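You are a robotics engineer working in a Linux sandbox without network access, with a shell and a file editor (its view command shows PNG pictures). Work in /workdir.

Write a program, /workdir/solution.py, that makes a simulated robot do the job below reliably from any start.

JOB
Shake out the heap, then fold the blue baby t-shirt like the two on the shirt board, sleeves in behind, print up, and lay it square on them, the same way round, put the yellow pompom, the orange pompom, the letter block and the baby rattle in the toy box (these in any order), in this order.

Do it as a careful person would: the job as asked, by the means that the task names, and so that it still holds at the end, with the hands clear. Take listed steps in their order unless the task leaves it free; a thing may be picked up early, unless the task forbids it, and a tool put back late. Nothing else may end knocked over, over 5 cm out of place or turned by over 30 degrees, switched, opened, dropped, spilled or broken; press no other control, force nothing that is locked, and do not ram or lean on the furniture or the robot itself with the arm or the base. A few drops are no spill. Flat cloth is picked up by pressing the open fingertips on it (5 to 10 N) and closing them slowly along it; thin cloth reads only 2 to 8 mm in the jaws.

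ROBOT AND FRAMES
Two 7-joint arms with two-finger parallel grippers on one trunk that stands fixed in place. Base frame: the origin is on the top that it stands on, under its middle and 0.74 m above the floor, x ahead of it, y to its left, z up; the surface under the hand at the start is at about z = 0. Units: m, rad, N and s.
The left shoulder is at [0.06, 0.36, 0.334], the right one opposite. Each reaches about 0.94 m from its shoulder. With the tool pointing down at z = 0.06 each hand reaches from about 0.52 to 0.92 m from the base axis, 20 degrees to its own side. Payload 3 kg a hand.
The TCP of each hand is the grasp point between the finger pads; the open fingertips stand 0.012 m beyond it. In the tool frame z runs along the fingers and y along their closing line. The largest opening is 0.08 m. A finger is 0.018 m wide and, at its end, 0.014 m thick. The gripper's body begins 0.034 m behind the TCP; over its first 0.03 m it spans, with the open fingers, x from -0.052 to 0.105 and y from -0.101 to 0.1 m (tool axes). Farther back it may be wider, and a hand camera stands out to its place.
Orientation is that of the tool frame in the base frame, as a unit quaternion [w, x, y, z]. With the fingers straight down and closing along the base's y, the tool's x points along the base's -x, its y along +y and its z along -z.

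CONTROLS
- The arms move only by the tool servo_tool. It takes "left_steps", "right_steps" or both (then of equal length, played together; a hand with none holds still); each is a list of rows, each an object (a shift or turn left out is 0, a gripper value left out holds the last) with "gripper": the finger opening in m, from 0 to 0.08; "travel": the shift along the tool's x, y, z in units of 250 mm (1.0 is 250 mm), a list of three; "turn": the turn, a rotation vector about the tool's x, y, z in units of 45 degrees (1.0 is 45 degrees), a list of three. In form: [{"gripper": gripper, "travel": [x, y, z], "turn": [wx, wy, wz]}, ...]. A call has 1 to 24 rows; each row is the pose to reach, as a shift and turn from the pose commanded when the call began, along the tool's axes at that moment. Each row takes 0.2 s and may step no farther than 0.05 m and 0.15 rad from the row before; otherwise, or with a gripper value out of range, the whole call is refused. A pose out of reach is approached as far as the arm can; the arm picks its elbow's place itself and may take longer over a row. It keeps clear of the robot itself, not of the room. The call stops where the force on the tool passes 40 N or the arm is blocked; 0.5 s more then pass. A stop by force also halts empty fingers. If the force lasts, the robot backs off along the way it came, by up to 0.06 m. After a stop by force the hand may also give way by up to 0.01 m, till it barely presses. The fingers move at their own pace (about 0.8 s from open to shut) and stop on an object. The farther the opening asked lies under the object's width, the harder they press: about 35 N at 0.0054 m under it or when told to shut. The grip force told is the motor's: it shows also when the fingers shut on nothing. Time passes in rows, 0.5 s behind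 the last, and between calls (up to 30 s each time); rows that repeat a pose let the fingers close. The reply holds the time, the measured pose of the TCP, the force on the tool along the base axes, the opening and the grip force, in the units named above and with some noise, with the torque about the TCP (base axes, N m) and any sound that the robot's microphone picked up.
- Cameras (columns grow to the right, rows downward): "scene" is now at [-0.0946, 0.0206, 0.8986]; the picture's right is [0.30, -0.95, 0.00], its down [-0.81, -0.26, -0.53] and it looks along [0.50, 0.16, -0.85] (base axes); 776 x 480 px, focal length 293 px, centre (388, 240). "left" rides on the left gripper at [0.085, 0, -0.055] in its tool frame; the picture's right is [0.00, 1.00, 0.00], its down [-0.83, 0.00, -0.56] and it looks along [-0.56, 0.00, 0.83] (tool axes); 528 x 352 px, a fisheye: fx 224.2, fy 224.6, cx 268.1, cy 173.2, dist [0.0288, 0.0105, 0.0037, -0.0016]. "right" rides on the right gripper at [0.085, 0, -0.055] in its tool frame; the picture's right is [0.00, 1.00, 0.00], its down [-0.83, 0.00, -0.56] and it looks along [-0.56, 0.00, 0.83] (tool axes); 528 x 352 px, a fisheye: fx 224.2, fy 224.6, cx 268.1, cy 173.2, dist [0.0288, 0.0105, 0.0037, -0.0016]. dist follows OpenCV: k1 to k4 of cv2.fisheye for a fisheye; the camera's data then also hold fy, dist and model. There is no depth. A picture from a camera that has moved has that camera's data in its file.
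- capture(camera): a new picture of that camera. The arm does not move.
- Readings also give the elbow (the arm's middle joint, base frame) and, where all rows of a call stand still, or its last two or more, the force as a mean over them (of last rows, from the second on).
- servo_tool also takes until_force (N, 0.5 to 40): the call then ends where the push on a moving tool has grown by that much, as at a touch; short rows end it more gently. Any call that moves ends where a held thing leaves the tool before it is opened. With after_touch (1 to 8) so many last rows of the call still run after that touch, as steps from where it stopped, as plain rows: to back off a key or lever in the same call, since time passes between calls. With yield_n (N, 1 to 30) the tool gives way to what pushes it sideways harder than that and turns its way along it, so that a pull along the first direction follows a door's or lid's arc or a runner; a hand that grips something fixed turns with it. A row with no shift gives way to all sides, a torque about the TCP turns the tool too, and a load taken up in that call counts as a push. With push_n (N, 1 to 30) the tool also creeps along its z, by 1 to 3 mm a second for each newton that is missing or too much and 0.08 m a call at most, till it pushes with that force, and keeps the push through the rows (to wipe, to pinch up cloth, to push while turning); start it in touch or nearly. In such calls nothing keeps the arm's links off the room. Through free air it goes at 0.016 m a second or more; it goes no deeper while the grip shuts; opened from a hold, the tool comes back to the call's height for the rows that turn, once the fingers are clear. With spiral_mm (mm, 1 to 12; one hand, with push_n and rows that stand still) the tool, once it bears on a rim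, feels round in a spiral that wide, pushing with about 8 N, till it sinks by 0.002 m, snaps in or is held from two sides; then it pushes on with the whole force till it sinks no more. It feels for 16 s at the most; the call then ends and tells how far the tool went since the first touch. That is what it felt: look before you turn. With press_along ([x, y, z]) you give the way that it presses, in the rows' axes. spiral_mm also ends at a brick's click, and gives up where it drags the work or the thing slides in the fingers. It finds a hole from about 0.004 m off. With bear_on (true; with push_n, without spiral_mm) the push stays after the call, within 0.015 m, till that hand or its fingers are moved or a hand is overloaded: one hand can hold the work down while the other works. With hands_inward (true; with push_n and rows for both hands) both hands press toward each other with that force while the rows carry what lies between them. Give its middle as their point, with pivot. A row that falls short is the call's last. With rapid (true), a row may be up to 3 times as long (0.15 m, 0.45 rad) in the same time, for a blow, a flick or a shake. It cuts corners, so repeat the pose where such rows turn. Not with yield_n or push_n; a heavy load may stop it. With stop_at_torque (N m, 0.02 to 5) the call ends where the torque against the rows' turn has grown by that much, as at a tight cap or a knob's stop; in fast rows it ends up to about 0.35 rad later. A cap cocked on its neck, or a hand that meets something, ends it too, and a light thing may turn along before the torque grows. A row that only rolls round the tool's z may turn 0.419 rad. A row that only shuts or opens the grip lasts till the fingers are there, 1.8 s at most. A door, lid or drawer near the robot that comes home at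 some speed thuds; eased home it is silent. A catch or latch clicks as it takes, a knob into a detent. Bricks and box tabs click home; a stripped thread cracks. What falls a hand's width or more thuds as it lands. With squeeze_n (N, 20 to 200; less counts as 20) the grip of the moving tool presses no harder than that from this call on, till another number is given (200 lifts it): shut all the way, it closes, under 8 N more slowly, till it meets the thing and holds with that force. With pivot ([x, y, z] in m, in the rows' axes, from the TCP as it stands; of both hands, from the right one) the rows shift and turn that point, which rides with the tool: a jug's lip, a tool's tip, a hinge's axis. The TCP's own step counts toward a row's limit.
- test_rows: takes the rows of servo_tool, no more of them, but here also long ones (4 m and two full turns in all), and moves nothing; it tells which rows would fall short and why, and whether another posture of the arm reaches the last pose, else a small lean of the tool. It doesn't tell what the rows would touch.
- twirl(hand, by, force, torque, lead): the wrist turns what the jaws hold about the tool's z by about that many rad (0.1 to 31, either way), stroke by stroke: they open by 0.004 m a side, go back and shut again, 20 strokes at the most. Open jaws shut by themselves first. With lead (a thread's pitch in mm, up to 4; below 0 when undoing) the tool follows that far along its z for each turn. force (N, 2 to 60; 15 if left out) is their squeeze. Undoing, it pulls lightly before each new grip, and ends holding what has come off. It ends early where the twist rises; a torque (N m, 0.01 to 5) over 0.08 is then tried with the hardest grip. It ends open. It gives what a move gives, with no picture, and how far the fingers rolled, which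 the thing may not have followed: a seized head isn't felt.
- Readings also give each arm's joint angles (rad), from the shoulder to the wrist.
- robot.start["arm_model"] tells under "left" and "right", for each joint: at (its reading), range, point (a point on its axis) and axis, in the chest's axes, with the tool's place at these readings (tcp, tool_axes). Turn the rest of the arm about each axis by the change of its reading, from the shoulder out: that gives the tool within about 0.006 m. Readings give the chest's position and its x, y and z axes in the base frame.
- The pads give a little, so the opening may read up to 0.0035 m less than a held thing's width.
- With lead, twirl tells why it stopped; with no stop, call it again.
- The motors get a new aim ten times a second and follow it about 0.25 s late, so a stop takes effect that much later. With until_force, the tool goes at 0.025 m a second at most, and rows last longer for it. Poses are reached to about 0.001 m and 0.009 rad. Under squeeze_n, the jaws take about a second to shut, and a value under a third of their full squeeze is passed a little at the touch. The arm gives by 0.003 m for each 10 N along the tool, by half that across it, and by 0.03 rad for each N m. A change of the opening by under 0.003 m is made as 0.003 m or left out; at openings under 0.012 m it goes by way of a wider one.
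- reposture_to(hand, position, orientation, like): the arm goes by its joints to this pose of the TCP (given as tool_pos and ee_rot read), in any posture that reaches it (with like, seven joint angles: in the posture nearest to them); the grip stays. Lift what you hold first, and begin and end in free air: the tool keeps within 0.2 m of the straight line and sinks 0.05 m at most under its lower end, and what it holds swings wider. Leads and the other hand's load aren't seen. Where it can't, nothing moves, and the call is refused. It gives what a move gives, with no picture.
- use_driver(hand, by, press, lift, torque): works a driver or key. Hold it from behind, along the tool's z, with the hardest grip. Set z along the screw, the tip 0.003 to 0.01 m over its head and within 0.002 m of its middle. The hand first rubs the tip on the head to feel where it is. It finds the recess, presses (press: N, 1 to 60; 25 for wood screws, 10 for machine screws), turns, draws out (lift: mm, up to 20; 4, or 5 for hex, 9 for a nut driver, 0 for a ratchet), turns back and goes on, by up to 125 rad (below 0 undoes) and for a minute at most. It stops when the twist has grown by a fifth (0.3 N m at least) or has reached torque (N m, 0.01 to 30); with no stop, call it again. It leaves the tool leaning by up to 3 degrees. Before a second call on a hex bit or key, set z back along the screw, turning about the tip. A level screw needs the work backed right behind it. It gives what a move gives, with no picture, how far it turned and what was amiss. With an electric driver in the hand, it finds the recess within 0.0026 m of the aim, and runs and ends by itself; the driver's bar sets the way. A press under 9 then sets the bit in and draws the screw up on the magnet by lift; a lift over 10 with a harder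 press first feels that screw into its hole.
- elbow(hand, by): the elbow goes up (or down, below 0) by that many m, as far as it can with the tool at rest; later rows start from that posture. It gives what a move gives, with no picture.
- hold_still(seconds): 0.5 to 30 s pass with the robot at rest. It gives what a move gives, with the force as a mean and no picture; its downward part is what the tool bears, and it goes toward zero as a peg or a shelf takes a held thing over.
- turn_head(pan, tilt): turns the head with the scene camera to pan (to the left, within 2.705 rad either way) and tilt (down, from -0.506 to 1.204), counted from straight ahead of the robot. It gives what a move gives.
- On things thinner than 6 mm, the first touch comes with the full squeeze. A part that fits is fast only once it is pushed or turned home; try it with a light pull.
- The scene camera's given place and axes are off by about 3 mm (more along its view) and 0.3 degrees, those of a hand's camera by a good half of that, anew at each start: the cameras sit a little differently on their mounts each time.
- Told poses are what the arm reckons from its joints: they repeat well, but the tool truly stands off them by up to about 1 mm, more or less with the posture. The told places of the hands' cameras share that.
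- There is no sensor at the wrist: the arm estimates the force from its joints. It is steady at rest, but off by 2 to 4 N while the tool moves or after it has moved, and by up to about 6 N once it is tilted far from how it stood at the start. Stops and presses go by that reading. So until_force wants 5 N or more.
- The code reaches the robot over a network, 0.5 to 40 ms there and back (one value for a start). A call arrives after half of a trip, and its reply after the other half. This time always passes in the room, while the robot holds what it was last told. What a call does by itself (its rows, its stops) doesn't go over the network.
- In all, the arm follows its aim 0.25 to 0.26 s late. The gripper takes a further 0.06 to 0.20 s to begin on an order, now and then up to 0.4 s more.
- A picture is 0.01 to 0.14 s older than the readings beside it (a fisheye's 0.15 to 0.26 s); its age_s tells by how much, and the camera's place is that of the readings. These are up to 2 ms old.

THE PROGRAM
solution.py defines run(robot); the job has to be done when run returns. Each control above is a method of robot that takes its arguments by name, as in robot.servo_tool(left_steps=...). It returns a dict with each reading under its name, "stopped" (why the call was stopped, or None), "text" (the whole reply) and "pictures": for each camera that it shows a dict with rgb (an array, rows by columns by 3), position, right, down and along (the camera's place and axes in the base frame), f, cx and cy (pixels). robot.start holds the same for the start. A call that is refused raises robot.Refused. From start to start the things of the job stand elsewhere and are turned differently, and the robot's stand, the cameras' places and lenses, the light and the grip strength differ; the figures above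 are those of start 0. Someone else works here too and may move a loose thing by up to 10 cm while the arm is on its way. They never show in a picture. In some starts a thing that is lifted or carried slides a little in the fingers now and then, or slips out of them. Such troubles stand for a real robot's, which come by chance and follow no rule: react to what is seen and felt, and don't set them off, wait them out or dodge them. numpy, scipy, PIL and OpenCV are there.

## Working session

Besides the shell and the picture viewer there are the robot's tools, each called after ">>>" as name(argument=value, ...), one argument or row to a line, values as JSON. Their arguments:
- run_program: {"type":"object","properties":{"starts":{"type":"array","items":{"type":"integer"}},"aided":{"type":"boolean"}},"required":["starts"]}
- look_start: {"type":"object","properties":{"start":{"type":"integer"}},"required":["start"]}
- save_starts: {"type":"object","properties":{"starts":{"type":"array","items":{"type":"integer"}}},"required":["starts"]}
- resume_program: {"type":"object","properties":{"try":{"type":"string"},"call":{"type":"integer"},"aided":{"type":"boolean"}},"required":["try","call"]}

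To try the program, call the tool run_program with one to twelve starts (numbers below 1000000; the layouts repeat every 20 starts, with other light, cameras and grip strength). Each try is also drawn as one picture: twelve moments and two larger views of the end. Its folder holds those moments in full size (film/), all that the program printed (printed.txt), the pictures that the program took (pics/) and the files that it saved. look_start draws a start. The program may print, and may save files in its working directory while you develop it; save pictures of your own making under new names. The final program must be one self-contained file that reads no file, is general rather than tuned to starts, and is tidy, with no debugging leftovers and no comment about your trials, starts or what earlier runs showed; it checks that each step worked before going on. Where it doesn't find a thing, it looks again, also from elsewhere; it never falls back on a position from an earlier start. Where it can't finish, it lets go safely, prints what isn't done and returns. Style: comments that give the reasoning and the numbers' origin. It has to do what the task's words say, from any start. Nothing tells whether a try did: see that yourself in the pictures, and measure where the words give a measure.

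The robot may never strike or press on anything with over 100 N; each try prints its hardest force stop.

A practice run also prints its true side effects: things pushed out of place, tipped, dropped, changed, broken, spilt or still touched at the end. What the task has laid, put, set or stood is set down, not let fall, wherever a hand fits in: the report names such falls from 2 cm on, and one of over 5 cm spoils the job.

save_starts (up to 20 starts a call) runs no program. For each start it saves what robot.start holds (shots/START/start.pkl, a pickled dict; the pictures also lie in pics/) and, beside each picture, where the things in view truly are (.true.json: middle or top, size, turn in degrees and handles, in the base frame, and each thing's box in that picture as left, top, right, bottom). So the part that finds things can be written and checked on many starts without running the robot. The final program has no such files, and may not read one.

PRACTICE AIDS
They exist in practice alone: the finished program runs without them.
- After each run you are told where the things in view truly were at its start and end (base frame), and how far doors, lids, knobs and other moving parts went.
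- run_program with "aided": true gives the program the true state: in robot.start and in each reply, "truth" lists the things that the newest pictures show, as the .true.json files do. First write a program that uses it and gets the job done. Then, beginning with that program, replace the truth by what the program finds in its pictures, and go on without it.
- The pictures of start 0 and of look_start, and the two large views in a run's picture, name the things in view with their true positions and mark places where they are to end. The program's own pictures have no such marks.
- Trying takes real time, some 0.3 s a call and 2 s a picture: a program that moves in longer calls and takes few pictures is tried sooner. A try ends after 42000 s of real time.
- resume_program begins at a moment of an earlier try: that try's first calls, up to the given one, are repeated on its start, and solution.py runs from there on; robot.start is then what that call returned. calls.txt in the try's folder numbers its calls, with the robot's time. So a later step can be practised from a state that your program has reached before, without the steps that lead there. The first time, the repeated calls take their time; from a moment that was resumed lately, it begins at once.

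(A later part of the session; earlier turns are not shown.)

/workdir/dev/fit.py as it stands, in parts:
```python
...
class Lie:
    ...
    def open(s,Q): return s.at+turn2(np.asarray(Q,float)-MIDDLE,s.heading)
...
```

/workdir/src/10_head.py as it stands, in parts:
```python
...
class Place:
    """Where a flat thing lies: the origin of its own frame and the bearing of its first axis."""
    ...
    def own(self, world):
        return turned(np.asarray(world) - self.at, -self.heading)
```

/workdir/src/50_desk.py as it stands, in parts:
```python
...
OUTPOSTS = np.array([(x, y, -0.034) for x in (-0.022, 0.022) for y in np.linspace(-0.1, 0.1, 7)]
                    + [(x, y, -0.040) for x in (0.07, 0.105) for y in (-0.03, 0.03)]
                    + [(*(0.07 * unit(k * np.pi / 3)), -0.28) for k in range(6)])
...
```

View /workdir/pics/a.png

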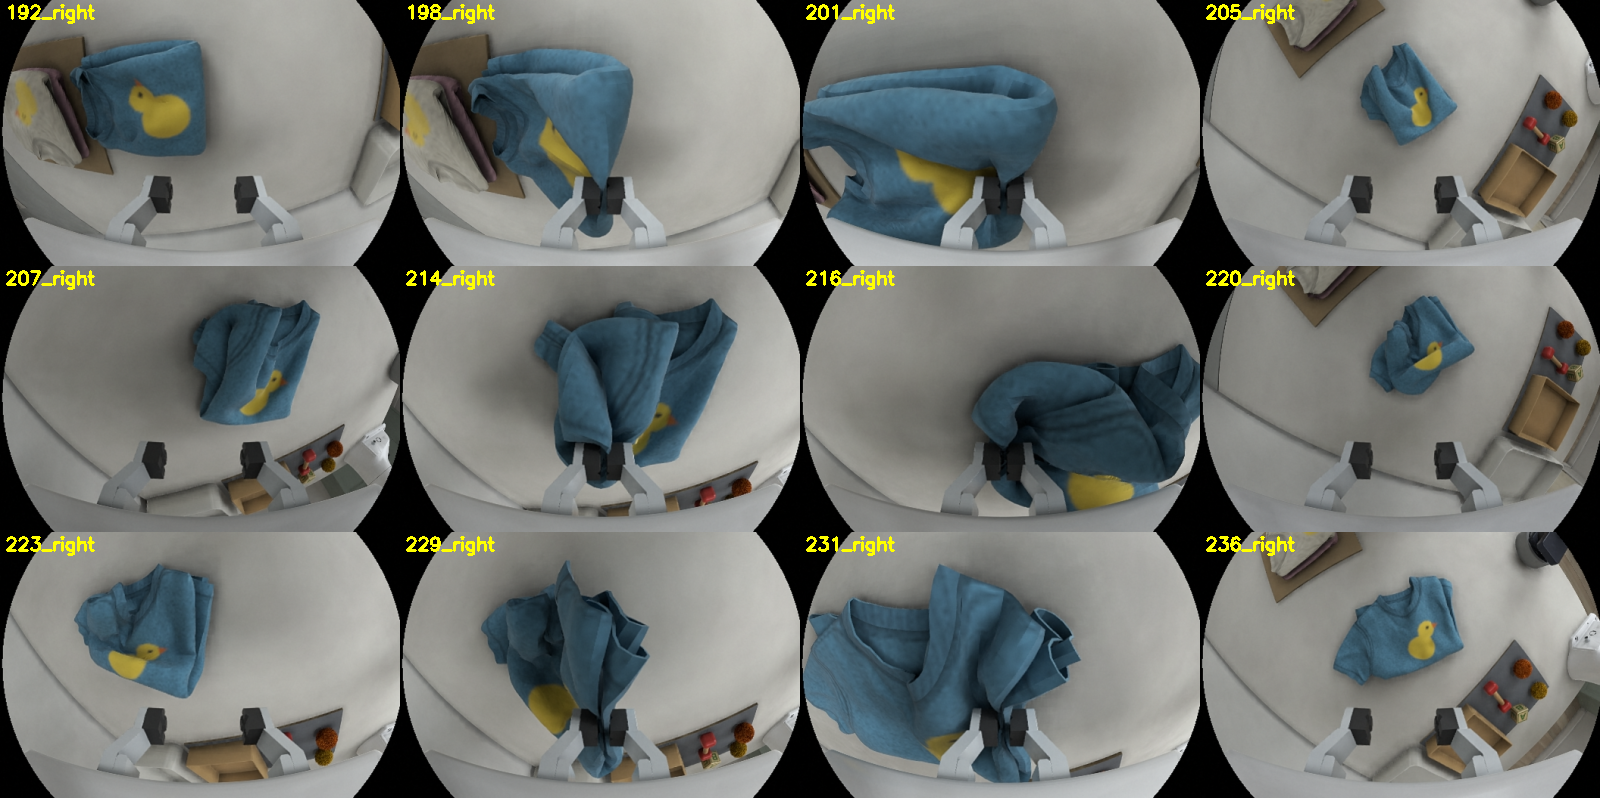

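```bash
cd /workdir; grep -a "#24[0-4]" runs/027_start7/log.txt | cut -c1-250; cat > /tmp/c.py <<'E'
import glob,json
for f in sorted(glob.glob('/workdir/src/[1-5]*.py')): exec(open(f).read())
np.set_printoptions(precision=3,suppress=True,linewidth=200)
def pics(run):
    L=[l for l in open(f'/workdir/runs/{run}/log.txt') if ' pic ' in l]
    out=[]
    for f in sorted(glob.glob(f'/workdir/runs/{run}/pics/*.json')):
        if 'true' in f: continue
        out.append(f)
    out=out[-len(L):]
    return {int(l.split()[0][1:]):f for l,f in zip(L,out)}
def axes(f):
    p=json.load(open(f)); C=np.column_stack([p['right'],p['down'],p['along']]); T=np.column_stack([[0,1,0],[-.83,0,-.56],[-.56,0,.83]])
    return C@np.linalg.inv(T)
for run,n,tcp,things in (('027_start8',151,(0.352,-0.248,0.018),[Place((0.452,-0.326),np.radians(31))]),('027_start8',229,(0.364,0.141,0.048),[Place((0.471,0.235),np.radians(-3))])):
    f=pics(run)[n]; A=axes(f); print(f[-20:],'top',-A[:,2],'cam dir',A[:,0])
    P=np.array(tcp)+OUTPOSTS[:18]@A.T
    for pl in things: print(np.c_[pl.own(P[:,:2]),P[:,2]][[0,1,5,6,7,8,12,13,14,15,16,17]].T)
print({k:v[-18:] for k,v in pics('027_start7').items() if k>236})
E
python3 /tmp/c.py; python3 - <<'E'
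import json
for t in json.load(open('/workdir/shots/8/pics/000_scene.true.json'))['things']: print({k:v for k,v in t.items() if k in('name','centre','size','top_z','top','yaw')})
E
```

```text
   #240 [3625s t=263.2] 8 l:[0.64,-0.081,0.14] Fz-0 w40.0 e0.51 r:[0.588,-0.314,0.139] Fz-2 w40.5 e0.54  
   #241 pic left
   #242 pic right
   #243 [3631s t=264.5] 3 l:[0.633,-0.094,0.045] Fz-0 w40.0 e0.46 r:[0.584,-0.328,0.045] Fz-0 w40.5 e0.49  
   #244 [3635s t=265.9] 4 until_force l:[0.633,-0.096,0.034] Fz0 w40.0 e0.45 r:[0.584,-0.329,0.034] Fz-2 w40.5 e0.48 stopped in row 2 (left hand): the force on the tool changed by as much as was asked; the commanded pose now li 
/pics/175_right.json top [-0.002 -0.002  0.999] cam dir [-0.916 -0.397 -0.002]
[[-0.037 -0.033 -0.015 -0.011 -0.081 -0.076 -0.059 -0.054 -0.119 -0.111 -0.154 -0.146]
 [ 0.016  0.049  0.182  0.215  0.022  0.055  0.187  0.22   0.098  0.157  0.102  0.162]
 [ 0.052  0.052  0.052  0.052  0.052  0.052  0.052  0.052  0.058  0.058  0.058  0.058]]
8/pics/260_left.json top [0.003 0.    0.999] cam dir [ 0.854  0.518 -0.003]
[[-0.176 -0.157 -0.082 -0.064 -0.14  -0.121 -0.046 -0.027 -0.061 -0.027 -0.032  0.002]
 [-0.029 -0.057 -0.167 -0.194 -0.004 -0.032 -0.142 -0.17  -0.035 -0.085 -0.016 -0.065]
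 [ 0.082  0.082  0.082  0.082  0.082  0.082  0.082  0.082  0.088  0.088  0.088  0.088]]
{241: 'pics/270_left.json', 242: 'ics/271_right.json', 251: 'ics/281_scene.json'}
{'name': 'blue baby t-shirt', 'centre': [0.446, 0.015, 0.03], 'top_z': 0.097}
{'name': 'pompom', 'centre': [0.237, 0.314, 0.028], 'size': [0.045, 0.045, 0.043], 'yaw': 110.0}
{'name': 'toy box', 'top': [0.471, 0.235, 0.01], 'size': [0.174, 0.144], 'yaw': -93.0}
{'name': 'pompom', 'centre': [0.244, 0.201, 0.028], 'size': [0.045, 0.045, 0.043], 'yaw': -93.0}
{'name': 'letter block', 'centre': [0.339, 0.304, 0.024], 'size': [0.036, 0.036, 0.036], 'yaw': -85.0}
{'name': 'baby rattle', 'centre': [0.334, 0.2, 0.021], 'size': [0.094, 0.03, 0.03], 'yaw': -99.0}
{'name': 'toy box', 'centre': [0.471, 0.235, 0.031], 'size': [0.18, 0.15, 0.05], 'yaw': -93.0}
{'name': 'toy board', 'centre': [0.381, 0.239, 0.003], 'size': [0.2, 0.35, 0.006], 'yaw': -93.0}
{'name': 'sewing tub', 'centre': [0.68, 0.274, 0.035], 'size': [0.27, 0.2, 0.07], 'yaw': -89.0}
{'name': 'light switch rocker', 'centre': [0.785, 0.5, 0.453]}
```

```bash
cd /workdir; ls; wc -l src/*.py dev/*.py; cat build.sh; cat src/10_head.py src/20_vision.py
```

```text
bak
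build.sh
common.py
dev
lg.py
mock.py
mont.py
ov.py
pics
runs
sh2.py
sheet.py
shots
solution.py
src
start0
t_arm.py
t_fit.py
t_hold.py
t_p.py
t_plan.py
t_side.py
t_things.py
tv.py
    89 src/10_head.py
   177 src/20_vision.py
    95 src/30_things.py
   232 src/40_rig.py
    81 src/50_desk.py
   238 src/55_model.py
   349 src/60_shirt.py
   183 src/65_stack.py
   204 src/70_toys.py
    34 src/80_main.py
    62 dev/base.py
    15 dev/e1.py
    24 dev/e10.py
    42 dev/e11.py
    28 dev/e12.py
    23 dev/e13.py
    11 dev/e2.py
    16 dev/e3.py
    61 dev/e4.py
    35 dev/e5.py
    12 dev/e6.py
    51 dev/e7.py
    32 dev/e8.py
    11 dev/e9.py
    88 dev/fit.py
    17 dev/kin.py
    26 dev/log.py
     7 dev/m_stack.py
    10 dev/piles.py
    15 dev/t_13.py
    12 dev/t_brk.py
    23 dev/t_cap.py
    26 dev/t_cap2.py
    14 dev/t_cap3.py
    12 dev/t_chk.py
    17 dev/t_d2.py
    15 dev/t_data.py
    34 dev/t_fit2.py
    22 dev/t_flat.py
    13 dev/t_land.py
    14 dev/t_post.py
     6 dev/t_sw.py
    19 dev/t_tow.py
    36 dev/vis0.py
    11 dev/w.py
    95 dev/x.py
    23 dev/x1.py
    72 dev/x_common.py
  2732 total
#!/bin/sh
cat src/[1-8]*.py dev/log.py dev/$1.py > solution.py && python3 -m pyflakes solution.py 2>/dev/null; python3 -c "import ast;ast.parse(open('solution.py').read())" && wc -l solution.py
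"""Shake out a baby t-shirt, fold it like those on the shirt board, lay it on them, and box the toys.

All seeing is done in top views: a picture is projected onto a level plane, things are cut out by
colour, and their known outlines are matched to the cut-outs. Lengths are in m, angles in rad.
"""
import contextlib
import functools
import itertools
import re

import cv2
import numpy as np
from scipy.spatial import cKDTree
from scipy.spatial.transform import Rotation

HANDS = ('left', 'right')
SHOULDER = {'left': np.array([0.06, 0.36]), 'right': np.array([0.06, -0.36])}


class Setback(Exception):
    """A step did not work; the caller looks again and tries anew."""


class GiveUp(Exception):
    """A part of the job cannot be done."""


def report(setback):
    print(f'Trying again: {setback}.')


# ---------------------------------------------------------------- plane geometry

def unit(angle):
    return np.stack([np.cos(angle), np.sin(angle)], -1)


def bearing(v):
    return float(np.arctan2(v[1], v[0]))


def wrap(angle, period=2 * np.pi):
    return (angle + period / 2) % period - period / 2


def length(v):
    return np.linalg.norm(v, axis=-1)


def turned(points, angle):
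    points = np.asarray(points, float)
    c, s = np.cos(angle), np.sin(angle)
    return np.stack([c * points[..., 0] - s * points[..., 1], s * points[..., 0] + c * points[..., 1]], -1)


def rectangle(along, across):
    return np.array([(-1, -1), (1, -1), (1, 1), (-1, 1)]) * (along / 2, across / 2)


def edge_points(polygon, step=0.005):
    """Evenly spaced points round a polygon, with their outward normals."""
    polygon = np.asarray(polygon, float)
    if cv2.contourArea(polygon.astype(np.float32), oriented=True) < 0:
        polygon = polygon[::-1]
    ring = np.vstack([polygon, polygon[:1]])
    run = np.r_[0, np.cumsum(length(np.diff(ring, axis=0)))]
    at = np.arange(0, run[-1], step)
    points = np.stack([np.interp(at, run, ring[:, k]) for k in (0, 1)], 1)
    way = np.roll(points, -2, 0) - np.roll(points, 2, 0)
    return points, turned(way, -np.pi / 2) / np.maximum(length(way), 1e-9)[:, None]


def beyond(polygon, points):
    """How far each point lies outside a polygon (below 0: inside)."""
    ring = np.asarray(polygon, np.float32)
    return -np.array([cv2.pointPolygonTest(ring, (float(x), float(y)), True) for x, y in points])


class Place:
    """Where a flat thing lies: the origin of its own frame and the bearing of its first axis."""

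    def __init__(self, at, heading):
        self.at, self.heading = np.array(at, float), float(heading)

    def world(self, own):
        return self.at + turned(own, self.heading)

    def own(self, world):
        return turned(np.asarray(world) - self.at, -self.heading)


# ---------------------------------------------------------------- top views

# The grid covers the desk in front of the robot; 2 mm is about what the cameras resolve there.
CELL, CORNER = 0.002, np.array([0.80, 0.50])
GRID = CORNER - CELL * np.stack(np.meshgrid(np.arange(370), np.arange(640), indexing='ij'), -1)


def project(picture, points):
    d = points - np.asarray(picture['position'])
    x, y, z = (d @ np.asarray(picture[axis]) for axis in ('right', 'down', 'along'))
    if picture.get('model') == 'fisheye':
        r = np.maximum(np.hypot(x, y), 1e-9)
        angle = np.arctan2(r, z)
        scale = angle * np.polyval([*picture['dist'][::-1], 1], angle ** 2) / r
    else:
        scale = 1 / np.maximum(z, 1e-6)
    return picture['cx'] + picture['f'] * x * scale, picture['cy'] + picture.get('fy', picture['f']) * y * scale


def balanced(rgb):
    """The picture without its colour cast: desk, wall and robot, which fill most of it, are grey."""
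    rgb = rgb.astype(np.float32)
    sample = rgb[::4, ::4].reshape(-1, 3)
    low, high = sample.min(1), sample.max(1)
    grey = sample[(low > 40) & (high < 250) & (low > 0.62 * high) & (sample[:, 2] < 1.25 * sample[:, 0])]
    return rgb / np.median(grey / grey.mean(1, keepdims=True), axis=0) if len(grey) > 200 else rgb


def square(cells):
    return np.ones((cells, cells), np.uint8)


class TopView:
    """Pictures projected onto the level plane at height z; each cell comes from the nearest camera."""

    def __init__(self, pictures, z):
        self.rgb = np.zeros((*GRID.shape[:2], 3), np.float32)
        nearest = np.full(GRID.shape[:2], np.inf)
        for picture in pictures:
            rows, columns = picture['rgb'].shape[:2]
            u, v = project(picture, np.dstack([GRID, np.full(GRID.shape[:2], z)]))
            seen = (u > 1) & (u < columns - 1) & (v > 1) & (v < rows - 1)
            if picture.get('model') == 'fisheye':
                # The hand's own fingers begin at 0.64 of the picture's height, the dark rim at 1.15 f.
                seen &= (v < 0.62 * rows) & (np.hypot(u - picture['cx'], v - picture['cy']) < 1.1 * picture['f'])
            away = np.where(seen, length(GRID - np.asarray(picture['position'])[:2]), np.inf)
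            rgb = cv2.remap(balanced(picture['rgb']), np.float32(u - 0.5), np.float32(v - 0.5), cv2.INTER_LINEAR)
            self.rgb[away < nearest] = rgb[away < nearest]
            nearest = np.minimum(nearest, away)
        self.seen, self.z, self.eye = np.isfinite(nearest), z, np.asarray(pictures[0]['position'])
        r, g, b = np.moveaxis(cv2.GaussianBlur(self.rgb, (0, 0), 0.8) + 4, -1, 0)
        # Colour ratios that do not change with brightness; all are 0 on grey.
        self.warm, self.red, self.yellow = (r - b) / (r + b), (r - g) / (r + g), (g - b) / (g + b)

    def sees(self, points):
        cells = np.clip(np.round((CORNER - points) / CELL).astype(int), 0, np.array(self.seen.shape) - 1)
        return cv2.erode(self.seen.astype(np.uint8), square(5))[cells[..., 0], cells[..., 1]] > 0

    def blobs(self, mask, gap=0.01, least=0.0002):
        """Filled patches of a mask, largest first; gaps are bridged, specks under `least` m2 dropped."""
        mask = cv2.morphologyEx((mask & self.seen).astype(np.uint8), cv2.MORPH_OPEN, square(3))
        mask = cv2.morphologyEx(mask, cv2.MORPH_CLOSE, square(int(gap / CELL) | 1))
        rings, _ = cv2.findContours(mask, cv2.RETR_EXTERNAL, cv2.CHAIN_APPROX_NONE)
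        rings = [ring for ring in rings if cv2.contourArea(ring) * CELL ** 2 > least]
        return [Blob(self, ring) for ring in sorted(rings, key=cv2.contourArea, reverse=True)]

    def shirt(self):
        # The blue cloth reads about -0.28 warm and -0.19 red; the limits lie half way to grey.
        blobs = self.blobs((self.warm < -0.15) & (self.red < -0.09), least=0.002)
        return blobs[0] if blobs else None

    def duck(self):
        """Cells in the colour of the shirts' print, which reads about 0.5 yellow and 0.07 red."""
        return self.seen & (self.yellow > 0.27) & (self.red < 0.13)

    def square_edges(self, at, inner, outer):
        """The bearing, within 45 degrees of x, of the edges of a square that show in a ring round a point."""
        along, across = np.gradient(cv2.GaussianBlur(self.rgb[..., 0], (0, 0), 0.6))
        slope = (along + 1j * across)[(length(GRID - at) > inner) & (length(GRID - at) < outer)]
        return float(np.angle(np.sum(slope ** 4 / (np.abs(slope) ** 2 + 1))) / 4)

    def cardboard(self):
        """Cells in the colour of the box and the shirt board: about 0.27 warm and 0.11 red."""
        return (self.warm > 0.16) & (self.red > 0.05) & (self.yellow > 0.08) & (self.warm < 0.45)


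class Blob:
    """A patch in a top view: its cells and the part of its rim that is a true edge, not the view's."""

    def __init__(self, view, ring):
        self.view, self.ring = view, ring
        self.mask = cv2.drawContours(np.zeros(GRID.shape[:2], np.uint8), [ring], -1, 1, -1) > 0
        self.points = GRID[self.mask]
        self.centre, self.area = self.points.mean(0), len(self.points) * CELL ** 2
        self.polygon = CORNER - CELL * ring[:, 0, ::-1]
        rim, normals = edge_points(self.polygon)
        row, column = np.round((CORNER - rim) / CELL).astype(int).T
        true_edge = cv2.erode(view.seen.astype(np.uint8), square(7), borderValue=0)[row, column] > 0
        self.whole = bool(true_edge.all())
        # The ring runs through the outermost cells' middles, half a cell inside the edge.
        self.rim, self.normals = (rim + normals * CELL / 2)[true_edge], normals[true_edge]

    def hull(self, *others):
        return Blob(self.view, cv2.convexHull(np.vstack([blob.ring for blob in (self, *others)])))

    def cuboid(self, sides, bottom, top):
        """The place of the cuboid whose silhouette is most like this patch, and the mean miss of the rim."""
        eye, fits = self.view.eye, []
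        spread = (eye[2] - self.view.z) / (eye[2] - np.array([bottom, top]))
        for heading in np.radians(np.arange(-90, 90, 2)):
            place = Place(self.centre, heading)
            for _ in range(2):
                corners = eye[:2] + (place.world(rectangle(*sides)) - eye[:2]) * spread[:, None, None]
                silhouette = cv2.convexHull(corners.reshape(-1, 2).astype(np.float32))[:, 0]
                moments = cv2.moments(silhouette)
                shift = self.centre - np.array([moments['m10'], moments['m01']]) / moments['m00']
                place.at += shift
            fits.append((np.abs(beyond(silhouette + shift, self.rim)).mean(), place))
        miss, place = min(fits, key=lambda fit: fit[0])
        return place, miss


class Outline:
    """The known outline of a flat thing, to be matched to a rim that may show only a part of it."""

    NEAR = 0.006    # a rim point this near counts as on the outline: two pixels of the scene camera

    def __init__(self, polygon, part=slice(None)):
        self.polygon = np.asarray(polygon, float)
        self.points, self.normals = (values[part] for values in edge_points(polygon))
        self.tree = cKDTree(self.oriented(self.points, self.normals))

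    @staticmethod
    def oriented(points, normals):
        """Points for a neighbour search in which an edge facing another way counts as farther."""
        return np.hstack([points, 0.008 * normals])

    def settle(self, place, blob, within=0.02):
        """Slide the outline from `place` onto the blob's rim, heeding ever nearer points only."""
        for reach in np.maximum(within * 0.75 ** np.arange(8), 0.007):
            rim = place.own(blob.rim)
            away, k = self.tree.query(self.oriented(rim, turned(blob.normals, -place.heading)))
            near = away < reach
            if near.sum() < 10:
                break
            rim, normal = rim[near], self.normals[k[near]]
            rates = np.column_stack([normal, rim[:, 0] * normal[:, 1] - rim[:, 1] * normal[:, 0]])
            misses = ((rim - self.points[k[near]]) * normal).sum(1)
            # The small damping holds still what a lone straight edge leaves free.
            step = np.linalg.solve(rates.T @ rates + np.diag([0.5, 0.5, 0.002]), rates.T @ misses)
            place = Place(place.world(step[:2]), place.heading + step[2])
        return place

    def shown(self, place, blob):
        """For each point of the outline, whether the blob's rim runs there."""
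        rim = cKDTree(self.oriented(place.own(blob.rim), turned(blob.normals, -place.heading)))
        return rim.query(self.oriented(self.points, self.normals))[0] < 1.3 * self.NEAR

    def score(self, place, blob):
        """Rim on the outline speaks for a place, rim well outside it against."""
        return self.shown(place, blob).sum() - 0.7 * (beyond(self.polygon, place.own(blob.rim)) > 2 * self.NEAR).sum()

    def find(self, blob):
        """Likely places, best first: rim points vote for the shifts that put a like-facing edge on them."""
        bin_size, peaks = 0.008, []
        for heading in np.radians(np.arange(0, 360, 4)):
            i, j = np.nonzero(blob.normals @ turned(self.normals, heading).T > 0.95)
            bins = np.round((blob.rim[i] - turned(self.points[j], heading) - blob.centre) / bin_size).astype(int) + 100
            votes = np.bincount(bins[:, 0] * 200 + bins[:, 1], minlength=40000).reshape(200, 200)
            votes = cv2.GaussianBlur(votes.astype(np.float32), (3, 3), 0.7)
            best = np.array(np.unravel_index(votes.argmax(), votes.shape))
            peaks.append((votes.max(), Place(blob.centre + (best - 100) * bin_size, heading)))
        tops = [p for k, p in enumerate(peaks) if p[0] >= max(peaks[k - 1][0], peaks[(k + 1) % len(peaks)][0])]
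        places = [self.settle(place, blob) for _, place in sorted(tops, key=lambda p: -p[0])[:10]]
        return sorted(places, key=lambda place: -self.score(place, blob))
```

```bash
cd /workdir; cat src/30_things.py
```

```text
# ---------------------------------------------------------------- the things on the desk

# The shirt board's first axis points to the collars.
BOARD_SIZE, BOARD_TOP = np.array([0.24, 0.21]), 0.006
BOARD = Outline(rectangle(*BOARD_SIZE))
PILE_SIZE, PILE_TOP = np.array([0.178, 0.163]), 0.046
BOX_SIZE, BOX_RIM, BOX_FLOOR = np.array([0.15, 0.18]), 0.056, 0.010
TOY_BOARD_TOP, TUB_RIM = 0.006, 0.07


def find_pile(pictures):
    """The place of the folded shirts, heading toward their collars, or None."""
    view, top = TopView(pictures, 0.005), TopView(pictures, PILE_TOP)
    # The grey shirts hardly differ from the desk, but they lie square and in the middle of their board.
    for duck in top.blobs(top.duck(), least=0.0008):
        # They may hide stretches of the board's margin, so all its pieces round the print are taken.
        pieces = view.blobs(view.cardboard() & (length(GRID - duck.centre) < 0.21), least=0.0004)
        board = pieces[0].hull(*pieces) if pieces else None
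        if board and 0.7 < board.area / BOARD_SIZE.prod() < 1.3:
            place = BOARD.find(board)[0]
            if BOARD.shown(place, board).mean() > 0.55 and length(duck.centre - place.at) < 0.07:
                # The print lies toward the fold, away from the collar.
                return Place(place.at, wrap(place.heading + np.pi * (place.own(duck.centre)[0] > 0)))
    return None


def find_box(pictures):
    """The place of the toy box, heading away from the robot across its long sides, or None."""
    view = TopView(pictures, BOX_RIM)
    for blob in view.blobs(view.cardboard(), gap=0.006, least=0.02):
        body = cv2.morphologyEx(blob.mask.astype(np.uint8), cv2.MORPH_OPEN, square(11)) > 0
        for box in view.blobs(body, least=0.02)[:1]:
            if box.whole and view.cardboard()[box.mask].mean() > 0.55:
                place, miss = box.hull().cuboid(BOX_SIZE, TOY_BOARD_TOP, BOX_RIM)
                if miss < 0.005:
                    return place
    return None


class Toy:
    """A kind of toy: the width that the jaws meet, half its height and its outline from above."""

    def __init__(self, name, width, half_height, sides):
        self.name, self.width, self.half_height, self.sides = name, width, half_height, np.array(sides)


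RATTLE = Toy('baby rattle', 0.013, 0.015, (0.094, 0.030))
BLOCK = Toy('letter block', 0.036, 0.018, (0.036, 0.036))
YELLOW = Toy('yellow pompom', 0.043, 0.022, (0.045, 0.045))
ORANGE = Toy('orange pompom', 0.043, 0.022, (0.045, 0.045))


def find_toys(pictures, box):
    """The places of the toys that show, on their board, near it or in the box."""
    view = TopView(pictures, 0.025)
    own = box.own(GRID)
    about = (np.abs(own - (-0.09, 0)) < (0.32, 0.24)).all(-1)
    found = {}
    pompom = (view.yellow > 0.35) & about
    for toy, mask in ((YELLOW, pompom & (view.red > 0.11) & (view.red < 0.25)), (ORANGE, pompom & (view.red >= 0.25))):
        for blob in view.blobs(mask, least=0.0007)[:1]:
            if blob.whole and blob.area < 0.003:
                found[toy] = Place(blob.centre, 0)
    ends = view.blobs((view.red > 0.24) & (view.yellow < 0.22) & about, gap=0.006, least=0.00025)[:2]
    if len(ends) == 2 and all(end.whole for end in ends) and 0.055 < length(ends[0].centre - ends[1].centre) < 0.09:
        found[RATTLE] = Place((ends[0].centre + ends[1].centre) / 2, bearing(ends[0].centre - ends[1].centre))
    # The green letters and frames make the block yellower for its red than cardboard and the rattle's handle.
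    wood = (view.yellow > 0.07) & (view.yellow < 0.33) & (view.warm > 0) & about
    for toy, place in found.items():
        wood &= (np.abs(place.own(GRID)) > toy.sides / 2 + 0.002).any(-1)
    lettered = cv2.morphologyEx((wood & (view.yellow - view.red > 0.085)).astype(np.uint8), cv2.MORPH_OPEN, square(2))
    for blob in view.blobs(wood & (cv2.dilate(lettered, square(3)) > 0), least=0.0009):
        if blob.whole and blob.area < 0.005:
            top = TOY_BOARD_TOP + 2 * BLOCK.half_height
            place, miss = blob.hull().cuboid(BLOCK.sides, TOY_BOARD_TOP, top)
            if miss < 0.005:
                # The frame on its top face tells the heading better than the silhouette does.
                found[BLOCK] = Place(place.at, TopView(pictures, top).square_edges(place.at, 0.012, 0.023))
                break
    return found


def find_tub_side(pictures, box):
    """The y of the right side of the sewing tub, which stands behind the box and is grey like the desk.

    Its rim shows as a thin bright line along x. If it doesn't, the side is put at the end of the search.
    """
    view = TopView(pictures, TUB_RIM)
    rows, ys = np.abs(GRID[:, 0, 0] - box.at[0] - 0.19) < 0.04, GRID[0, :, 1]
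    brightness = np.log(view.rgb[rows].mean((0, 2)) + 1)
    ridge = brightness - (np.roll(brightness, 3) + np.roll(brightness, -3)) / 2
    ridge[np.abs(ys - box.at[1] + 0.115) > 0.075] = 0
    return ys[ridge.argmax()] - 0.004 if ridge.max() > 0.03 else box.at[1] - 0.19
```

```bash
cd /workdir; cat src/40_rig.py
```

```text
# ---------------------------------------------------------------- moving

STRAIGHT_DOWN = np.diag([-1.0, 1.0, -1.0])
FINGERTIP = 0.012       # the fingertips stand this far beyond the TCP
WRIST = 0.22            # and the wrist this far behind it
WRIST_RANGE = 2.3       # the last joint turns 2.9 either way, but near its ends the elbow swings out


class Pose:
    """A hand pointing down: TCP, the bearing toward which its camera looks, and the lean of its top.

    The jaws close across that bearing. `grip` None keeps the opening.
    """

    def __init__(self, at, z, facing, grip=None, lean=(0, 0)):
        self.at, self.z, self.facing = np.array(at, float), float(z), float(facing)
        self.grip, self.lean = grip, np.array(lean, float)

    def but(self, **changes):
        return Pose(**{**vars(self), **changes})

    def raised(self, z):
        """The pose backed off along the fingers to height z."""
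        return self.but(at=self.at + self.lean * (z - self.z), z=z)

    def axes(self):
        tip = Rotation.from_rotvec([-self.lean[1], self.lean[0], 0]) * Rotation.from_rotvec([0, 0, self.facing])
        return tip.as_matrix() @ STRAIGHT_DOWN


# At rest the hands are out of the scene camera's view of the middle of the desk, with the elbows up.
PARKED = {'left': Pose((0.38, 0.36), 0.3, -0.8, 0.04), 'right': Pose((0.42, -0.52), 0.3, 0.4, 0.04)}
RESTING = {'left': [0, -0.7, 0, 2.8, 0, 1.0, -0.8], 'right': [-0.4, -0.45, 0, 2.6, 0, 1.0, -0.8]}
RESTING_ELBOW = {'left': np.array([-0.08, 0.36, 0.63]), 'right': np.array([0, -0.335, 0.655])}


def wrist_middle(hand, at):
    """The facing at which the last joint stands in the middle of its useful range."""
    return bearing(at - SHOULDER[hand]) + (-0.4 if hand == 'left' else 0.4)


def wrist_turn(hand, pose):
    return wrap(pose.facing - wrist_middle(hand, pose.at))


def facing_for(hand, at, closing, like=None):
    """Of the two facings that close the jaws along a bearing, the one nearer to `like` or to mid-range."""
    middle = wrist_middle(hand, at)
    like = middle if like is None else like
    options = [f for f in (closing - np.pi / 2, closing + np.pi / 2) if abs(wrap(f - middle)) < WRIST_RANGE]
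    return min(options, key=lambda f: abs(wrap(f - like)))


def lack(gap, wanted):
    """The cost of a gap that is too small; costs are squared lengths."""
    return np.maximum(wanted - gap, 0) ** 2


def strain(left, right, z):
    """The cost of having the wrists over these points and the TCPs at height z.

    Upper arm and forearm span 0.69, the wrist stands 0.1 beyond them, and at z = 0.127 it is level with
    the shoulder. The gaps that a wrist wants from both shoulders, the trunk, the other arm and the other
    wrist, and their weights, are fitted to test_rows: at a cost of 0.03 ** 2 half of all poses fail.
    """
    cost, farthest = 0.03 * lack(length(left - right), 0.22), 0.1 + np.sqrt(0.69 ** 2 - (z - 0.127) ** 2)
    for shoulder, wrist, other in ((SHOULDER['left'], left, right), (SHOULDER['right'], right, left)):
        arm, other = wrist - shoulder, other - shoulder
        reach = length(arm)
        nearest = arm * np.clip((arm * other).sum(-1) / reach ** 2, 0, 1)[..., None]
        cost = (cost + 6 * lack(farthest, reach) + 0.17 * lack(reach, 0.31) + 0.17 * lack(length(other), 0.26)
                + 0.08 * lack(length(wrist), 0.23) + 0.03 * lack(length(other - nearest), 0.16))
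    return cost


def between(hand, a, b, t):
    """A point on the way from a to b; it goes round the hand's shoulder instead of passing close to it."""
    a, b = a - SHOULDER[hand], b - SHOULDER[hand]
    point = a + t * (b - a)
    return SHOULDER[hand] + point * max(1, min(length(a), length(b), 0.36) / length(point))


def overhead(hand, at, z):
    """The pose in which a hand's camera looks nearly straight down on a point, from 0.08 over z."""
    out = unit(bearing(at - SHOULDER[hand]))
    return Pose(at + 0.05 * out, z, bearing(out), 0.04, 0.35 * out)


def each(poses, change):
    return {hand: change(pose) for hand, pose in poses.items()}


def thinned(poses, count):
    """At most so many of the poses, evenly picked and with the last one."""
    return [poses[round(k)] for k in np.linspace(len(poses) - 1, 0, min(count, len(poses)))[::-1]]


class Rig:
    """The robot, commanded by lists of poses for one hand or both."""

    def __init__(self, robot):
        self.robot, self.state = robot, robot.start

    def call(self, tool, **arguments):
        try:
            reply = getattr(self.robot, tool)(**arguments)
        except self.robot.Refused as refusal:
            raise Setback(f'{tool} was refused: {refusal}') from refusal
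        if 'left_tool_pos' in reply:
            self.state = reply
        return reply

    def picture(self, camera):
        return self.call('capture', camera=camera)['pictures'][camera]

    def opening(self, hand):
        return self.state[hand + '_gripper_width']

    def measured(self, hand):
        w, x, y, z = self.state[hand + '_ee_rot']
        return np.array(self.state[hand + '_tool_pos'], float), Rotation.from_quat([x, y, z, w]).as_matrix()

    def pose(self, hand):
        tcp, axes = self.measured(hand)
        top = -axes[:2, 2]
        lean = top * np.arcsin(min(length(top), 1)) / max(length(top), 1e-9)
        level = Rotation.from_rotvec([lean[1], -lean[0], 0]).as_matrix() @ axes
        return Pose(tcp[:2], tcp[2], bearing(-level[:2, 0]), lean=lean)

    def miss(self, hand, pose):
        """How far a hand is from a pose; a turn counts by how far it moves the ends of the gripper's body."""
        tcp, axes = self.measured(hand)
        return max(length(tcp - np.r_[pose.at, pose.z]), 0.1 * Rotation.from_matrix(axes.T @ pose.axes()).magnitude())

    def paths(self, goals, step, turn):
        """Poses from where the hands are through their goals, in step with each other.

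        A wrist turns through the middle of its range, never across the gap between its ends.
        """
        goals = {hand: [poses] if isinstance(poses, Pose) else poses for hand, poses in goals.items()}
        last, paths = {hand: self.pose(hand) for hand in goals}, {hand: [] for hand in goals}
        for stage in zip(*goals.values()):
            legs, count = [], 1
            for hand, b in zip(goals, stage):
                a = last[hand]
                swing = wrap(wrist_middle(hand, b.at) - wrist_middle(hand, a.at)) + wrist_turn(hand, b) - wrist_turn(hand, a)
                pace = 8 * length(np.diff([between(hand, a.at, b.at, t / 8) for t in range(9)], axis=0)).max()
                count = max(count, np.hypot(pace, b.z - a.z) / step,
                            np.hypot(swing, length(b.lean - a.lean)) / turn)
                legs.append((hand, a, b, swing))
                last[hand] = b
            for hand, a, b, swing in legs:
                paths[hand] += [Pose(between(hand, a.at, b.at, t), a.z + t * (b.z - a.z), a.facing + t * swing, b.grip,
                                     a.lean + t * (b.lean - a.lean))
                                for t in np.linspace(0, 1, int(np.ceil(count)) + 1)[1:]]
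        return paths

    def rows(self, hand, poses):
        """Poses as the servo's rows: along the tool's axes, in units of 0.25 m and 45 degrees."""
        tcp, axes = self.measured(hand)
        return [{'travel': (axes.T @ (np.r_[pose.at, pose.z] - tcp) / 0.25).tolist(),
                 'turn': (Rotation.from_matrix(axes.T @ pose.axes()).as_rotvec() / (np.pi / 4)).tolist(),
                 **({} if pose.grip is None else {'gripper': float(pose.grip)})} for pose in poses]

    def reaches(self, goals):
        """Whether the arms can come to rest in these poses, one after the other.

        Near each other they need more than one row to make way, so each pose is asked twice and the second
        answer counts. Four rows lead up to the first pose, so that the wrists turn the right way round.
        """
        lead, rows = self.paths(each(goals, lambda poses: poses[0]), step=0.05, turn=0.2), {}
        for hand, poses in goals.items():
            poses = poses[:2] + thinned(poses[2:], 8)
            rows[hand + '_steps'] = self.rows(hand, thinned(lead[hand], 4) + [pose for pose in poses for _ in range(2)])
        last = len(rows[hand + '_steps'])
        short = ','.join(re.findall(r'fall short: row ([\d, ]+)', self.call('test_rows', **rows)['text']))
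        return not set(map(int, re.findall(r'\d+', short))) & set(range(last, last - 2 * len(poses), -2))

    def play(self, paths, **options):
        """Send rows, 24 to a call; gives the reason if the robot stopped."""
        for first in range(0, len(next(iter(paths.values()))), 24):
            rows = {hand + '_steps': self.rows(hand, path[first:first + 24]) for hand, path in paths.items()}
            stopped = self.call('servo_tool', **rows, **options)['stopped']
            if stopped:
                return stopped
        return None

    def move(self, goals, step=0.04, rest=0):
        """Go through the goals. The steps stay a little under the servo's limits of 0.05 m and 0.15 rad.

        An arm that has to make way for the other falls behind and ends the call; the rest then goes slower.
        """
        paths, delays = self.paths(goals, step, 0.125), 0
        while count := len(next(iter(paths.values()))):
            part = each(paths, lambda path: (path + path[-1:] * rest)[:24])
            stopped = self.play(part)
            misses = np.max([[self.miss(hand, pose) for pose in path] for hand, path in part.items()], 0)
            if not stopped and misses[-1] < (0.006 if delays < 2 else 0.02):
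                paths = each(paths, lambda path: path[24:])
            elif delays == 4 or 'force' in (stopped or ''):
                raise Setback(f'the hands did not get where they were sent: {stopped}')
            else:
                delays += 1
                paths = self.paths(each(paths, lambda path: path[min(misses.argmin() + 1, count - 1):]), 0.018, 0.07)

    def aim_for(self, goals, **options):
        """Go as far toward the goals as the arms can, where it doesn't matter exactly how far that is."""
        with contextlib.suppress(Setback):
            self.move(goals, **options)

    def park(self, hands=HANDS):
        """Bring empty hands to their rest, by the joints where an arm has wound itself up."""
        goals = {hand: [self.pose(hand).raised(max(self.pose(hand).z, 0.12)), PARKED[hand]] for hand in hands}
        if self.reaches(goals):
            self.play(self.paths(goals, 0.04, 0.14))
        for hand in [*hands, *hands]:
            rest = PARKED[hand]
            if length(self.pose(hand).at - rest.at) > 0.02 or length(self.state[hand + '_elbow'] - RESTING_ELBOW[hand]) > 0.13:
                x, y, z, w = Rotation.from_matrix(rest.axes()).as_quat()
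                if self.pose(hand).z < 0.2:
                    self.aim_for({hand: self.pose(hand).raised(0.2).but(grip=rest.grip)})
                with contextlib.suppress(Setback):
                    self.call('reposture_to', hand=hand, position=[*rest.at, rest.z], orientation=[w, x, y, z], like=RESTING[hand])

    def feel_down(self, goals):
        """Lower the hands to their goals or to the first touch; 6 N is just over the reading's error."""
        return bool(self.play(self.paths(goals, 0.01, 0.1), until_force=6))

    def grip(self, openings, **options):
        self.call('servo_tool', **{hand + '_steps': [{'gripper': float(v)}] for hand, v in openings.items()}, **options)
```

```bash
cd /workdir; cat src/50_desk.py
```

```text
# ---------------------------------------------------------------- the room to work in

# The outposts of a hand in tool axes: the underside of the gripper's body and of its camera, and the wrist.
OUTPOSTS = np.array([(x, y, -0.034) for x in (-0.022, 0.022) for y in np.linspace(-0.1, 0.1, 7)]
                    + [(x, y, -0.040) for x in (0.07, 0.105) for y in (-0.03, 0.03)]
                    + [(*(0.07 * unit(k * np.pi / 3)), -0.28) for k in range(6)])


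def gap_to(place, sides, points):
    """How far points lie outside a rectangle (below 0: inside)."""
    over = np.abs(place.own(points)) - np.asarray(sides) / 2
    return length(np.maximum(over, 0)) + np.minimum(over.max(-1), 0)


def room_among(blocks, points, z):
    """The gap from points at height z to the nearest block, given as place, sides and top.

    Heights are known better than places, so a gap over a block counts threefold.
    """
    return np.min([np.maximum(gap_to(place, sides, points), 3 * (z - top)) for place, sides, top in blocks], 0)


def hand_room(room, pose, shifts=np.zeros(2)):
    """The least gap round a hand, or one such gap for each of many shifts of its pose."""
    points = np.r_[pose.at, pose.z] + OUTPOSTS @ pose.axes().T
    return room(points[:, :2] + shifts[..., None, :], points[:, 2]).min(-1)


class Desk:
    """What stands round the free middle of the desk, as blocks with a height."""

    def __init__(self, box, pile, tub_side):
        self.box = box
        # The box stands at the far end of the toy board, and the tub, 0.2 deep, between it and the wall.
        self.toy_board = Place(box.world((-0.09, 0)), box.heading)
        self.wall = box.at[0] + 0.305
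        self.fixed = [(Place((self.wall - 0.105, tub_side + 0.135), 0), (0.21, 0.27), TUB_RIM),
                      (Place((self.wall + 0.5, 0), 0), (1, 3), 2),
                      (Place((0, 0), 0), (0.18, 0.2), 2)]
        feet = [(Place(foot, 0), (0.16, 0.18), 0.3) for foot in SHOULDER.values()]
        # The toys lie well inside their board's edge; only the soft pompoms stand higher than the block.
        self.blocks = [*self.fixed, *feet, (box, BOX_SIZE, BOX_RIM), (self.toy_board, (0.35, 0.2), TOY_BOARD_TOP),
                       (self.toy_board, (0.35, 0.18), TOY_BOARD_TOP + 2 * BLOCK.half_height)]
        self.place_pile(pile)
        # The lane is a strip along x for laying the bunched shirt, which is up to 0.3 wide.
        ys = np.arange(box.at[1], pile.at[1], -0.01)
        strips = np.stack(np.meshgrid(np.arange(0.25, 0.56, 0.03), ys), -1)
        self.lane = ys[np.minimum(self.room(strips, 0).min(1), 0.175).argmax()]

    def place_pile(self, pile):
        # Planning asks for the room at millions of points, so it is kept in a table.
        self.pile, heights = pile, np.arange(0, 0.09, CELL)[:, None, None]
        self.table = room_among([*self.blocks, (pile, BOARD_SIZE, BOARD_TOP), (pile, PILE_SIZE, PILE_TOP)], GRID[::2, ::2], heights)

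    def ground(self, point):
        """The height of what bears the shirt at a point."""
        return PILE_TOP if gap_to(self.pile, PILE_SIZE, point) < 0 else 0.0

    def room(self, points, z):
        cells = np.broadcast_arrays(np.divide(z, CELL), *np.moveaxis((CORNER - points) / (2 * CELL), -1, 0))
        return self.table[tuple(np.clip(np.round(c).astype(int), 0, n - 1) for c, n in zip(cells, self.table.shape))]


def survey(rig):
    """Park the arms and find the box and the pile, from the head first and then from the hands."""
    rig.call('turn_head', pan=-0.15, tilt=1.05)
    rig.park()
    scene = rig.picture('scene')
    box, pile = find_box([scene]), find_pile([scene])
    for x in (0.42, 0.34, 0.5):
        if box is None:
            rig.move({'left': Pose((x, 0.32), 0.38, -np.pi / 2)}, rest=1)
            box = find_box([rig.picture('left')])
        if pile is None:
            rig.move({'right': overhead('right', np.array([x, -0.48]), 0.45)}, rest=1)
            pile = find_pile([rig.picture('right')])
    if box is None or pile is None:
        raise GiveUp('the toy box was not found' if box is None else 'the pile of folded shirts was not found')
    return Desk(box, pile, find_tub_side([scene], box))
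```

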